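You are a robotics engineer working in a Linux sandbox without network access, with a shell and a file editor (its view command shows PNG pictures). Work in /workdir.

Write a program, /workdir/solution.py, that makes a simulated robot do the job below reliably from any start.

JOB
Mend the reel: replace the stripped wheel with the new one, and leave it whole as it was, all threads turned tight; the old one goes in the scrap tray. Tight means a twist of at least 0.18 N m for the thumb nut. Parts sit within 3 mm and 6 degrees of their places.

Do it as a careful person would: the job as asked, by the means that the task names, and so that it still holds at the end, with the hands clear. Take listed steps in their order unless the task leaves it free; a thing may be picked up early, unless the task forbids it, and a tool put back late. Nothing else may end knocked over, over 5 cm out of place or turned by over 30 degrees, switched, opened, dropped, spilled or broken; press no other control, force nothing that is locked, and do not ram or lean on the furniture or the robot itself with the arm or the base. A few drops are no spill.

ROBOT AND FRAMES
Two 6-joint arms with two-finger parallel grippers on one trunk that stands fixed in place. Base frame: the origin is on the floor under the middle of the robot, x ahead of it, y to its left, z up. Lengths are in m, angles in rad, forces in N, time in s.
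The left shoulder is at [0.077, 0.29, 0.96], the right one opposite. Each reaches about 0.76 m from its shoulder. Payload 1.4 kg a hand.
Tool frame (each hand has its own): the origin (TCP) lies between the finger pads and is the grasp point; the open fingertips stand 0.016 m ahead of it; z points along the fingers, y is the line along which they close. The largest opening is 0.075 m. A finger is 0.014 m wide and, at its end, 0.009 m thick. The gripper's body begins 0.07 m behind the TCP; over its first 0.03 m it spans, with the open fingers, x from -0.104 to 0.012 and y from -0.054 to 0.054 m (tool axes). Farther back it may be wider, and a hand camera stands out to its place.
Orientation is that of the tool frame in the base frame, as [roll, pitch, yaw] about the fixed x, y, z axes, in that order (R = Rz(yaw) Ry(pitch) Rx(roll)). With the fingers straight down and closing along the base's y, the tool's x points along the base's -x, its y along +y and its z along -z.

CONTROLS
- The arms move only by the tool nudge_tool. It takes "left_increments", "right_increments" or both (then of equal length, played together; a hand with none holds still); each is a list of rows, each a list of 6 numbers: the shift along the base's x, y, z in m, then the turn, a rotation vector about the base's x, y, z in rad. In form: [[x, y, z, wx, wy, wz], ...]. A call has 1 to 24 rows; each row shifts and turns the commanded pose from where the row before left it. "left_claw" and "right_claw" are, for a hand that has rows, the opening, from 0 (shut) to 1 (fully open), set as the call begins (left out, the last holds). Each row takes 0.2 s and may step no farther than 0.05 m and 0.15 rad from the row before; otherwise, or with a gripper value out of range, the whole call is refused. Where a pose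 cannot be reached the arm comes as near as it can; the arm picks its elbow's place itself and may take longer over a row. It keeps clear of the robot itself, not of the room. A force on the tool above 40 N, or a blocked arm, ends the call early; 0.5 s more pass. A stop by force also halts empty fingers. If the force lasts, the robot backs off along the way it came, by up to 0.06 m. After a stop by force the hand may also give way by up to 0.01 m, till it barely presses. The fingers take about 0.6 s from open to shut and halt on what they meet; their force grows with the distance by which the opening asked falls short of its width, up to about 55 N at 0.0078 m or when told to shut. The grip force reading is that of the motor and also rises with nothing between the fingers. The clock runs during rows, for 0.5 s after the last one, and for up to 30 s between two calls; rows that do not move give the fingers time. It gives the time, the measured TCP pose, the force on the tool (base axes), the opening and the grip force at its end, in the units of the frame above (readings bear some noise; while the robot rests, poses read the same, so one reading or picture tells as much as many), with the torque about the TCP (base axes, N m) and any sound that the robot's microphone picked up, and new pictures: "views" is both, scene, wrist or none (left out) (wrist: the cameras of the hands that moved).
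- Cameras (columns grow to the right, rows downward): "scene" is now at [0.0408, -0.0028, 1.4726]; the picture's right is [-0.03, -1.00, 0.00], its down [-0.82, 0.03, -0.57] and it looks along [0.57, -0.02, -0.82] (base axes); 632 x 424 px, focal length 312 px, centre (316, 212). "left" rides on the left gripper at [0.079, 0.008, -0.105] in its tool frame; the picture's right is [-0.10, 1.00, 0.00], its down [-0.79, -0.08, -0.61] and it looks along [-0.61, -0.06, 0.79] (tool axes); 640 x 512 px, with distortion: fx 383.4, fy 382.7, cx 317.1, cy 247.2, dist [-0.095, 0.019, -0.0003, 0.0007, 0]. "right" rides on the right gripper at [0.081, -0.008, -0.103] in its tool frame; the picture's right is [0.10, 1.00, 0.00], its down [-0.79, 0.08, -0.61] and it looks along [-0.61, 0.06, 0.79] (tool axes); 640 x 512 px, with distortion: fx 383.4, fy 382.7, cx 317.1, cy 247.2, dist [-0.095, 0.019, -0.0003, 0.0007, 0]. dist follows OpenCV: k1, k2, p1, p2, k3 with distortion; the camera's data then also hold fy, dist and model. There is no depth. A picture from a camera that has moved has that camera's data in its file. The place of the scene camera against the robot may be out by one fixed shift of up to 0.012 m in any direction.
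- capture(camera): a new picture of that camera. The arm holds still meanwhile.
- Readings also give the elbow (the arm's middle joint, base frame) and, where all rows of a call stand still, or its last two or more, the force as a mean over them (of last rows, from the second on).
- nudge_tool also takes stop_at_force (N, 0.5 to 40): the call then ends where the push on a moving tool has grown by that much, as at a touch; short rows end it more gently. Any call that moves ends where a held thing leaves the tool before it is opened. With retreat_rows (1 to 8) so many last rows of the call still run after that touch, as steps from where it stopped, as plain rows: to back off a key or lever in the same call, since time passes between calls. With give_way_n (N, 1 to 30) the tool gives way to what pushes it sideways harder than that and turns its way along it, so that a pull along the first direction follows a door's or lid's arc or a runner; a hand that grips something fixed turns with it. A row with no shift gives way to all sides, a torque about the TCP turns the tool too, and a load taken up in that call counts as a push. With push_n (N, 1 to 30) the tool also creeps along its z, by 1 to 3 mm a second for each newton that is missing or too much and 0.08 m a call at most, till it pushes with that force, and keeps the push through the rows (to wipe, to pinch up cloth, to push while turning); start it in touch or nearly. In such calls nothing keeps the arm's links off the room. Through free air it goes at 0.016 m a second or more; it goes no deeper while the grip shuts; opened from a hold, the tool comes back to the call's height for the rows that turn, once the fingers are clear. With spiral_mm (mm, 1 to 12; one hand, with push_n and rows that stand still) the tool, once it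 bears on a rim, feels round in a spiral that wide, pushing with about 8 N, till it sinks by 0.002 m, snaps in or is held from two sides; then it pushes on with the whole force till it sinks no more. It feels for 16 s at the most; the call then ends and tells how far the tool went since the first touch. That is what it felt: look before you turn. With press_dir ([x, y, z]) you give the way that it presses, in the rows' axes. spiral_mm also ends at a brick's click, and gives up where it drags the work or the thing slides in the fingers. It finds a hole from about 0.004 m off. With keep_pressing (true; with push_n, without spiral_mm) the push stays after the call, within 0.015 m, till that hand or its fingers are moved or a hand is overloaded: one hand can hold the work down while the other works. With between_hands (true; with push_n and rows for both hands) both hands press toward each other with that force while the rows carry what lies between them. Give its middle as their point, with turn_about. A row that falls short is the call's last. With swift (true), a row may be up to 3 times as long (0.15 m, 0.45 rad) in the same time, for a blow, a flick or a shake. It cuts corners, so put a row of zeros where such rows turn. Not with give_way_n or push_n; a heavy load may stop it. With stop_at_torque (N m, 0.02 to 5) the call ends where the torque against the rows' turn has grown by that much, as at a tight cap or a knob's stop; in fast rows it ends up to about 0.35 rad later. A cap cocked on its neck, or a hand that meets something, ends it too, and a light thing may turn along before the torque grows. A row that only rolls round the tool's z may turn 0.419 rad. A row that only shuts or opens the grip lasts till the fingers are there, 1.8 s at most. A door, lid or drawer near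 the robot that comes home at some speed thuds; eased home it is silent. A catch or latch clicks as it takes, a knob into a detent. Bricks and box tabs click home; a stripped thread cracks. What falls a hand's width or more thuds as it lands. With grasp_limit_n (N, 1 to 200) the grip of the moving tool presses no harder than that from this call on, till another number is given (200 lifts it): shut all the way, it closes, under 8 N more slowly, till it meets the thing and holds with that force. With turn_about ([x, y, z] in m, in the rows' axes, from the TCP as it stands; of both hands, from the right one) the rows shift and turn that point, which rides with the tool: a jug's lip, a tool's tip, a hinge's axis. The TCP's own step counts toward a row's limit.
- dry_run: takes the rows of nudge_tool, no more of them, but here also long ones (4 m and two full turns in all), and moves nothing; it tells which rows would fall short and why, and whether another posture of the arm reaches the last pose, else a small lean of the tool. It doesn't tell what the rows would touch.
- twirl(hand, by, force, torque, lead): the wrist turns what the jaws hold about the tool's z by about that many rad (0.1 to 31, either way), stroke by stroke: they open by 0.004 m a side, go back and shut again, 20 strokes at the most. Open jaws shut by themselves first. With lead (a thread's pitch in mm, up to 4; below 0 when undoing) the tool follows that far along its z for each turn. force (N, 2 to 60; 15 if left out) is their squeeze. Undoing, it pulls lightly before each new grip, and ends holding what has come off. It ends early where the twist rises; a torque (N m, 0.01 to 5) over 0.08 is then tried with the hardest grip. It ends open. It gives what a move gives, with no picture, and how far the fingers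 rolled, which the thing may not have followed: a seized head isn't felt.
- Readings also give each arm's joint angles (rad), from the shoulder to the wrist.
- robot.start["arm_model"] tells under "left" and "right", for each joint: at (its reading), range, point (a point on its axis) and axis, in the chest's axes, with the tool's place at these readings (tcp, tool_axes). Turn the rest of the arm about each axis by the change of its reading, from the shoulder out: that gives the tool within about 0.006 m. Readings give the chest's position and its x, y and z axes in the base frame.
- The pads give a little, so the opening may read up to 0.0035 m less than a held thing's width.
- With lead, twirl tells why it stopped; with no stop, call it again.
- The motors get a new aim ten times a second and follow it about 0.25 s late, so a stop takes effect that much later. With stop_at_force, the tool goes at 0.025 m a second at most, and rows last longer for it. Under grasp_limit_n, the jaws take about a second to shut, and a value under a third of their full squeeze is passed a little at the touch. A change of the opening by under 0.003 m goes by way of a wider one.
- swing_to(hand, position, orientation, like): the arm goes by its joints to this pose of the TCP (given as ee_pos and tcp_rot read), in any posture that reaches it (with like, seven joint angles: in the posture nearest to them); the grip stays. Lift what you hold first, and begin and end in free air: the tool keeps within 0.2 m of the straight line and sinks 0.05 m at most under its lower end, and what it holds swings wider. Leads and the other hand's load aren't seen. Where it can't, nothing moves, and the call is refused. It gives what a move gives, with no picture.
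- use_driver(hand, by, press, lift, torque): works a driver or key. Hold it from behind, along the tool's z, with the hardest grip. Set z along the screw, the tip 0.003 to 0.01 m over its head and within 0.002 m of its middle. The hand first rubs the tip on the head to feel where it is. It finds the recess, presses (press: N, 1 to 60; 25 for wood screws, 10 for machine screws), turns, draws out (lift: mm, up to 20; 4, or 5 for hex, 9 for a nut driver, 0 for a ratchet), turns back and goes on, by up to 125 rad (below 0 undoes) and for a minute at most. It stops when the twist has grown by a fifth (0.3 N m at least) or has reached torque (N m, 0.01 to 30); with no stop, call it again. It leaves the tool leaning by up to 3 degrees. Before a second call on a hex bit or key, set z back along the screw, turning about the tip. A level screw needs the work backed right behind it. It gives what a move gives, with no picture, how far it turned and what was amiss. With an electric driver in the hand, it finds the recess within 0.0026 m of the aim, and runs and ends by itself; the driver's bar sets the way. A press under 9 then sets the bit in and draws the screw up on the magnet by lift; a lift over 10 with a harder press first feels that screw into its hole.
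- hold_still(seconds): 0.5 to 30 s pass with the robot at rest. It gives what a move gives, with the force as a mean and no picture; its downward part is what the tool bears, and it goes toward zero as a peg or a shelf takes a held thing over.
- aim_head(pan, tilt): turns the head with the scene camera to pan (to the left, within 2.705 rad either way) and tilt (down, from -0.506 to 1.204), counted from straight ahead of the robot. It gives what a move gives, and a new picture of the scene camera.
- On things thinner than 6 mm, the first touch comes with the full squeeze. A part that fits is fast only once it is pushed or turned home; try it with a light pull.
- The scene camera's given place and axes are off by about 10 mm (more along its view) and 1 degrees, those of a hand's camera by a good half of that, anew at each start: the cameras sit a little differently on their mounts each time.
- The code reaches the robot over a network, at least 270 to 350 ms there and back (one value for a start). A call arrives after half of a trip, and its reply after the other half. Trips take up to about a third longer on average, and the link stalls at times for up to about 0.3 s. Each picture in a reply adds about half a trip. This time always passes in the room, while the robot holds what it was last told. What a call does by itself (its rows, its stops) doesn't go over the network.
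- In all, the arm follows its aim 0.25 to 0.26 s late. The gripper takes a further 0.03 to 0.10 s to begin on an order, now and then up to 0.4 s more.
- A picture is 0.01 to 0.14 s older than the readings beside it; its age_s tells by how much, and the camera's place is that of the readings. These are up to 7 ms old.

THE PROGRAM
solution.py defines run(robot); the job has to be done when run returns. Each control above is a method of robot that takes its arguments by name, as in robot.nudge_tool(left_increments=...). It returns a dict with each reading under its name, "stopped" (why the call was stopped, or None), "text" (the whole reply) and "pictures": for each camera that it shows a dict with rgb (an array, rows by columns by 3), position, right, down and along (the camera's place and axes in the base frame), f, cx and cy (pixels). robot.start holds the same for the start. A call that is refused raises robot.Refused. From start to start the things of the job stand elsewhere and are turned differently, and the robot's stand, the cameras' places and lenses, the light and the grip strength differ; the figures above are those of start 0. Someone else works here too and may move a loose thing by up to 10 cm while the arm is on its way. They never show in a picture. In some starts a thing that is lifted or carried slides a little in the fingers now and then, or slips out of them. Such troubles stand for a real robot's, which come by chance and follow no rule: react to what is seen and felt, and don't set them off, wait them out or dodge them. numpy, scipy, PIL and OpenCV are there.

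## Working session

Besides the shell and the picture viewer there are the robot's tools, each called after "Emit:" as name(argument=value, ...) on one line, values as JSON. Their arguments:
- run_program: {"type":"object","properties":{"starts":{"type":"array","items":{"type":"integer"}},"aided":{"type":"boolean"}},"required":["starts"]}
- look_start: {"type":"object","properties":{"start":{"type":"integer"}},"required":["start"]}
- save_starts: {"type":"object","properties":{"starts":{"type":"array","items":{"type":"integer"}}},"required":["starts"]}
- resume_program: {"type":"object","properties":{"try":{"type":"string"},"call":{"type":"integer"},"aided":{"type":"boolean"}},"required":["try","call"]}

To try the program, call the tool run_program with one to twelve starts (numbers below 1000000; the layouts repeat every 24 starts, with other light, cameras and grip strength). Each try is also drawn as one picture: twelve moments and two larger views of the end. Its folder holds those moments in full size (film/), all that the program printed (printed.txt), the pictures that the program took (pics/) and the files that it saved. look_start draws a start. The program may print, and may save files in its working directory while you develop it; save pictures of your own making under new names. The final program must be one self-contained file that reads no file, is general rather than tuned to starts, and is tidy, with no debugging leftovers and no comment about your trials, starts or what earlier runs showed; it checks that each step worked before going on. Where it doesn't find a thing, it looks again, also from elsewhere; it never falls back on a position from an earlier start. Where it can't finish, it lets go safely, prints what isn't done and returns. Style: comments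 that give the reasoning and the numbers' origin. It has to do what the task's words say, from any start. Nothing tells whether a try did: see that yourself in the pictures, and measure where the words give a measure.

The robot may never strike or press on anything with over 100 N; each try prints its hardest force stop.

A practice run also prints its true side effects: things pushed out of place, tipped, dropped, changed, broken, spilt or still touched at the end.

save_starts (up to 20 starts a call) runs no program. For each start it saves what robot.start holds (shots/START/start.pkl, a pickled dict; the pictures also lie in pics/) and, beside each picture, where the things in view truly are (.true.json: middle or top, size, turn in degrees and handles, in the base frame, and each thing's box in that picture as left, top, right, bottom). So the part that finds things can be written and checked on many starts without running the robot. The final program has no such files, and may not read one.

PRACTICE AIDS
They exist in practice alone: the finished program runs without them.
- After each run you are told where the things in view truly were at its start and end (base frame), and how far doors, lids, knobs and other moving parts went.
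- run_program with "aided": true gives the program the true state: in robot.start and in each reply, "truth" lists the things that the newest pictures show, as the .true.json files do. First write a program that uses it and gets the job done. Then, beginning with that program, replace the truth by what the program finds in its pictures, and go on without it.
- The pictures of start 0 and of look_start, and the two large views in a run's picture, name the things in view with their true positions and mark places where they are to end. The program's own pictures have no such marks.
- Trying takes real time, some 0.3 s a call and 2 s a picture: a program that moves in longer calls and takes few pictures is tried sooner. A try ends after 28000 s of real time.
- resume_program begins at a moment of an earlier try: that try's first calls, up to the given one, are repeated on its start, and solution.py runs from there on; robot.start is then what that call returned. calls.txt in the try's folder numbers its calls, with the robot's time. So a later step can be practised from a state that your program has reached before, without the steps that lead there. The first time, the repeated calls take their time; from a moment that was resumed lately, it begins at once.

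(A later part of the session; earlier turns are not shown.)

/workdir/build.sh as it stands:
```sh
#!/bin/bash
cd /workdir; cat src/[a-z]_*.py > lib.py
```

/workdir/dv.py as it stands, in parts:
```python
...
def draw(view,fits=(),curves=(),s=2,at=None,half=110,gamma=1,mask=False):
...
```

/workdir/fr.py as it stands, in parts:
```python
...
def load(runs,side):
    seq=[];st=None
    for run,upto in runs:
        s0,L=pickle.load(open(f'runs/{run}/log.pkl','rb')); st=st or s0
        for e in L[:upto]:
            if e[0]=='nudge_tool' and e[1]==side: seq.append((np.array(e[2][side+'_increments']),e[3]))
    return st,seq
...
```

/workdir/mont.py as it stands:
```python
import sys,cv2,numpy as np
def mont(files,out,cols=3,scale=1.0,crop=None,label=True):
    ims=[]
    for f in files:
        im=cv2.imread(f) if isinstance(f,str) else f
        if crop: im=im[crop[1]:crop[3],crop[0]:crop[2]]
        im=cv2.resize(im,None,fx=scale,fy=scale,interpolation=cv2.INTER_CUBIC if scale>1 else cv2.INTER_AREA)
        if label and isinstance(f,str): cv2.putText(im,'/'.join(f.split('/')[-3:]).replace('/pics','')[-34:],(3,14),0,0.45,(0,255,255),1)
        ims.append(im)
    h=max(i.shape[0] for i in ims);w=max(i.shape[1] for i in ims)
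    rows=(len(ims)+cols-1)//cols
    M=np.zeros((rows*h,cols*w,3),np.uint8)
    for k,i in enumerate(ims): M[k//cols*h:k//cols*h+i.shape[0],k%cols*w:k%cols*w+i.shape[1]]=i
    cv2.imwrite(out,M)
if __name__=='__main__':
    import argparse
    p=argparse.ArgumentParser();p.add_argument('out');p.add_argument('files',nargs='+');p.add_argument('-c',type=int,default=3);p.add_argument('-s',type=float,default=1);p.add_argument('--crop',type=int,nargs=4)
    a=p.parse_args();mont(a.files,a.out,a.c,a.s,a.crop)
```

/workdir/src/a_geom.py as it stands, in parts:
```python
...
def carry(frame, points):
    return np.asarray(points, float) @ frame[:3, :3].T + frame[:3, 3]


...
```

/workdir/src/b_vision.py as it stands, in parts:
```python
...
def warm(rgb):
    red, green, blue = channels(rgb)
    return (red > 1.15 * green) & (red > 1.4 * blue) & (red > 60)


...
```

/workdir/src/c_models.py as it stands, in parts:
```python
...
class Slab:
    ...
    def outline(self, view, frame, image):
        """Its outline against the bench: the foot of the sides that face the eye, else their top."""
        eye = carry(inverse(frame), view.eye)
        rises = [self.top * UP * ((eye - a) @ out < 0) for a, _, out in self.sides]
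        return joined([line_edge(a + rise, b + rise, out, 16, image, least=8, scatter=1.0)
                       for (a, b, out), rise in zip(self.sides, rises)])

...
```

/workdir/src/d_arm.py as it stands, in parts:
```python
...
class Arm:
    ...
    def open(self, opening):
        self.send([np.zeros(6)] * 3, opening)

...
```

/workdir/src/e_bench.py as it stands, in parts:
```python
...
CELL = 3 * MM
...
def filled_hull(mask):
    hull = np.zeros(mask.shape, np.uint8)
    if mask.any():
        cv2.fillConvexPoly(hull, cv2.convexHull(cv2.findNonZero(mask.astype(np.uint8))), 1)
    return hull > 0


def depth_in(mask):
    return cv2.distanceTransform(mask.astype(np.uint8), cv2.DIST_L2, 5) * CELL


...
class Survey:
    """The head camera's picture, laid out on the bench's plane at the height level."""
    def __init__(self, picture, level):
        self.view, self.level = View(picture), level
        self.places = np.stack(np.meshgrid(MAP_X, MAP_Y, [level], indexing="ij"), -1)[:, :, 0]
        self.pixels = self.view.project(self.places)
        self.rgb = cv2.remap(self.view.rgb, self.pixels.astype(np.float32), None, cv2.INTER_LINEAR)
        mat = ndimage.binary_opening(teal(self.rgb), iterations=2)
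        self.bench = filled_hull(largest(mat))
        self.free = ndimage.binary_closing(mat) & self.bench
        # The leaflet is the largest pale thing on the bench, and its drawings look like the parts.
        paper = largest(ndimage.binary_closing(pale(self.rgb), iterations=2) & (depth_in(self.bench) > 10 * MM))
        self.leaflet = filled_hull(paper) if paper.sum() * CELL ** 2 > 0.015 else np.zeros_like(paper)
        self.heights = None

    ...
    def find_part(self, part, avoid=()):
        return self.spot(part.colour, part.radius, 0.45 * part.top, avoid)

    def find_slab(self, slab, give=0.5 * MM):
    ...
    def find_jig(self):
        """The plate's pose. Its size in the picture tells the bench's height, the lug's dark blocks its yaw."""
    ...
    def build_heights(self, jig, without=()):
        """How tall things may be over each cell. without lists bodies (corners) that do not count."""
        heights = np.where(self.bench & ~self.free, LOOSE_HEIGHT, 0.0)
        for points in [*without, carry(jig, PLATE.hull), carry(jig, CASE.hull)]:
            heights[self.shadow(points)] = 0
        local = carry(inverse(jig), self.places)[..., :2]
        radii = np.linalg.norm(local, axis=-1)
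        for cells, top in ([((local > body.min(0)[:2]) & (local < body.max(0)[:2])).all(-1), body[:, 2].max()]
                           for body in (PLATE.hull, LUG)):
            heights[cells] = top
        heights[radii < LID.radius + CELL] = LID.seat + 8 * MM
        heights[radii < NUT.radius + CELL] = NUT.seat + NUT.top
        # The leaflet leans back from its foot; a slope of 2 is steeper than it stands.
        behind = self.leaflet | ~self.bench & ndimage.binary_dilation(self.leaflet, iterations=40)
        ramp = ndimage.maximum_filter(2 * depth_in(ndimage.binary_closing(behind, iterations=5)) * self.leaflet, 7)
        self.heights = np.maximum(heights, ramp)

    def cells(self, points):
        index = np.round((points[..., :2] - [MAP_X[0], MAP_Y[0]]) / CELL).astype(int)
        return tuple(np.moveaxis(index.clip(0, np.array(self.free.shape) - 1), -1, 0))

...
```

View /workdir/v/a.png

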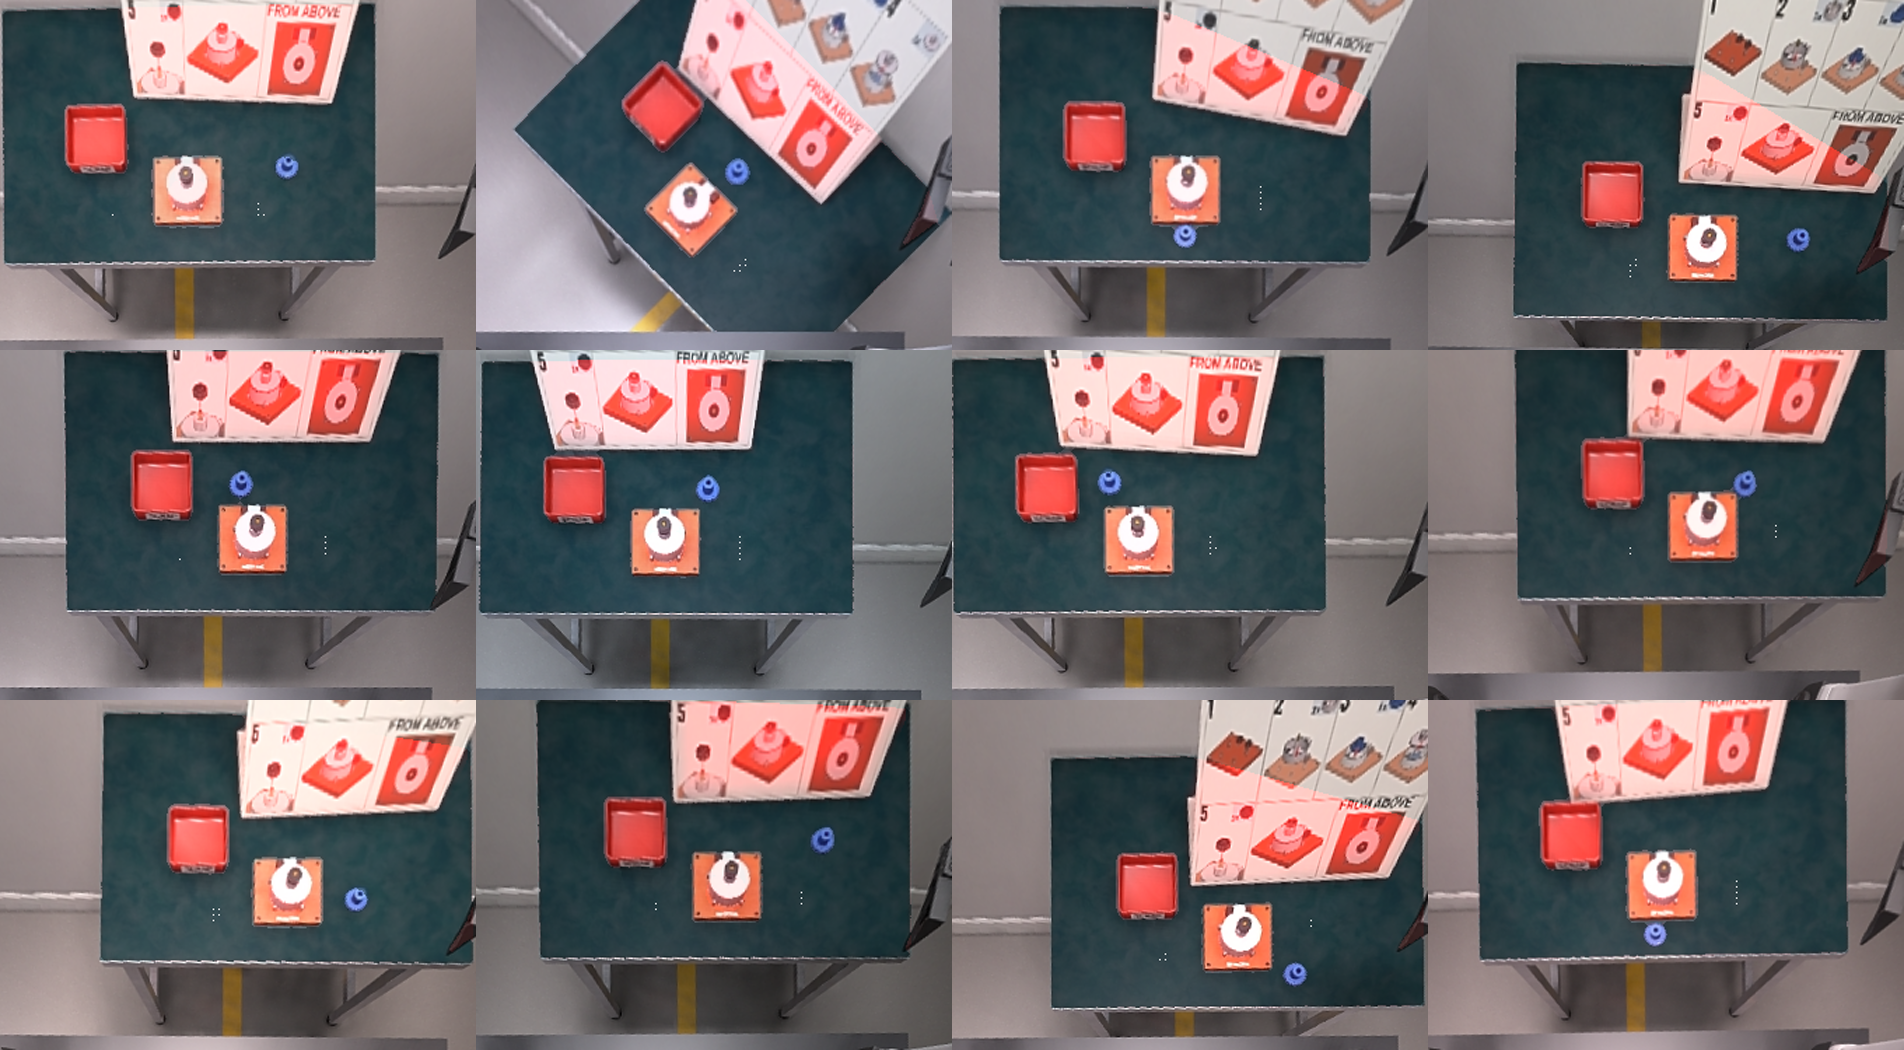

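```bash
cd /workdir; python - <<'E'
s=open('/workdir/src/e_bench.py').read()
s=s.replace('''        self.leaflet = filled_hull(paper) if paper.sum() * CELL ** 2 > 0.015 else np.zeros_like(paper)
''','''        paper &= paper.sum() * CELL ** 2 > 0.015
        foot = self.view.eye * [1, 1, 0]
        paper[self.cells(foot + 1.5 * (self.places[paper] - foot))] = True  # it goes on past the bench
        self.leaflet = filled_hull(paper)
''')
s=s.replace('''        behind = self.leaflet | ~self.bench & ndimage.binary_dilation(self.leaflet, iterations=40)
        ramp = ndimage.maximum_filter(2 * depth_in(ndimage.binary_closing(behind, iterations=5)) * self.leaflet, 7)
        self.heights = np.maximum(heights, ramp)
''','''        self.heights = np.maximum(heights, ndimage.maximum_filter(2 * depth_in(self.leaflet), 5))
''')
s=s.replace("0.45 * part.top","0.3 * part.top")
open('/workdir/src/e_bench.py','w').write(s)
E
sh build.sh; cat > t6.py <<'E'
from dv import *
ims=[]
for n in (7,8,11):
    st,L=pickle.load(open(f'runs/014_start{n}/log.pkl','rb')); r=L[2][3]
    S=Survey(r['pictures']['scene'],0.75); jig=S.find_jig(); S=Survey(r['pictures']['scene'],jig[2,3]); tray=S.find_slab(TRAY); S.build_heights(jig)
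    v=S.view; ims.append(draw(v,[],[carry(tray,TRAY.outline(v,tray,v.rgb).points)],s=6,at=tray[:3,3],half=45))
    v.rgb=v.rgb*(0.3+0.7*warm(v.rgb)[...,None]); ims.append(draw(v,[],s=6,at=tray[:3,3],half=45))
    ims.append(cv2.resize(cv2.applyColorMap((S.heights*2000).clip(0,255).astype(np.uint8),cv2.COLORMAP_JET)[::-1,::-1][:280,90:430],None,fx=1.6,fy=1.6))
mont(ims,'v/a.png',3)
E
python t6.py
```

```text
(no output)
```

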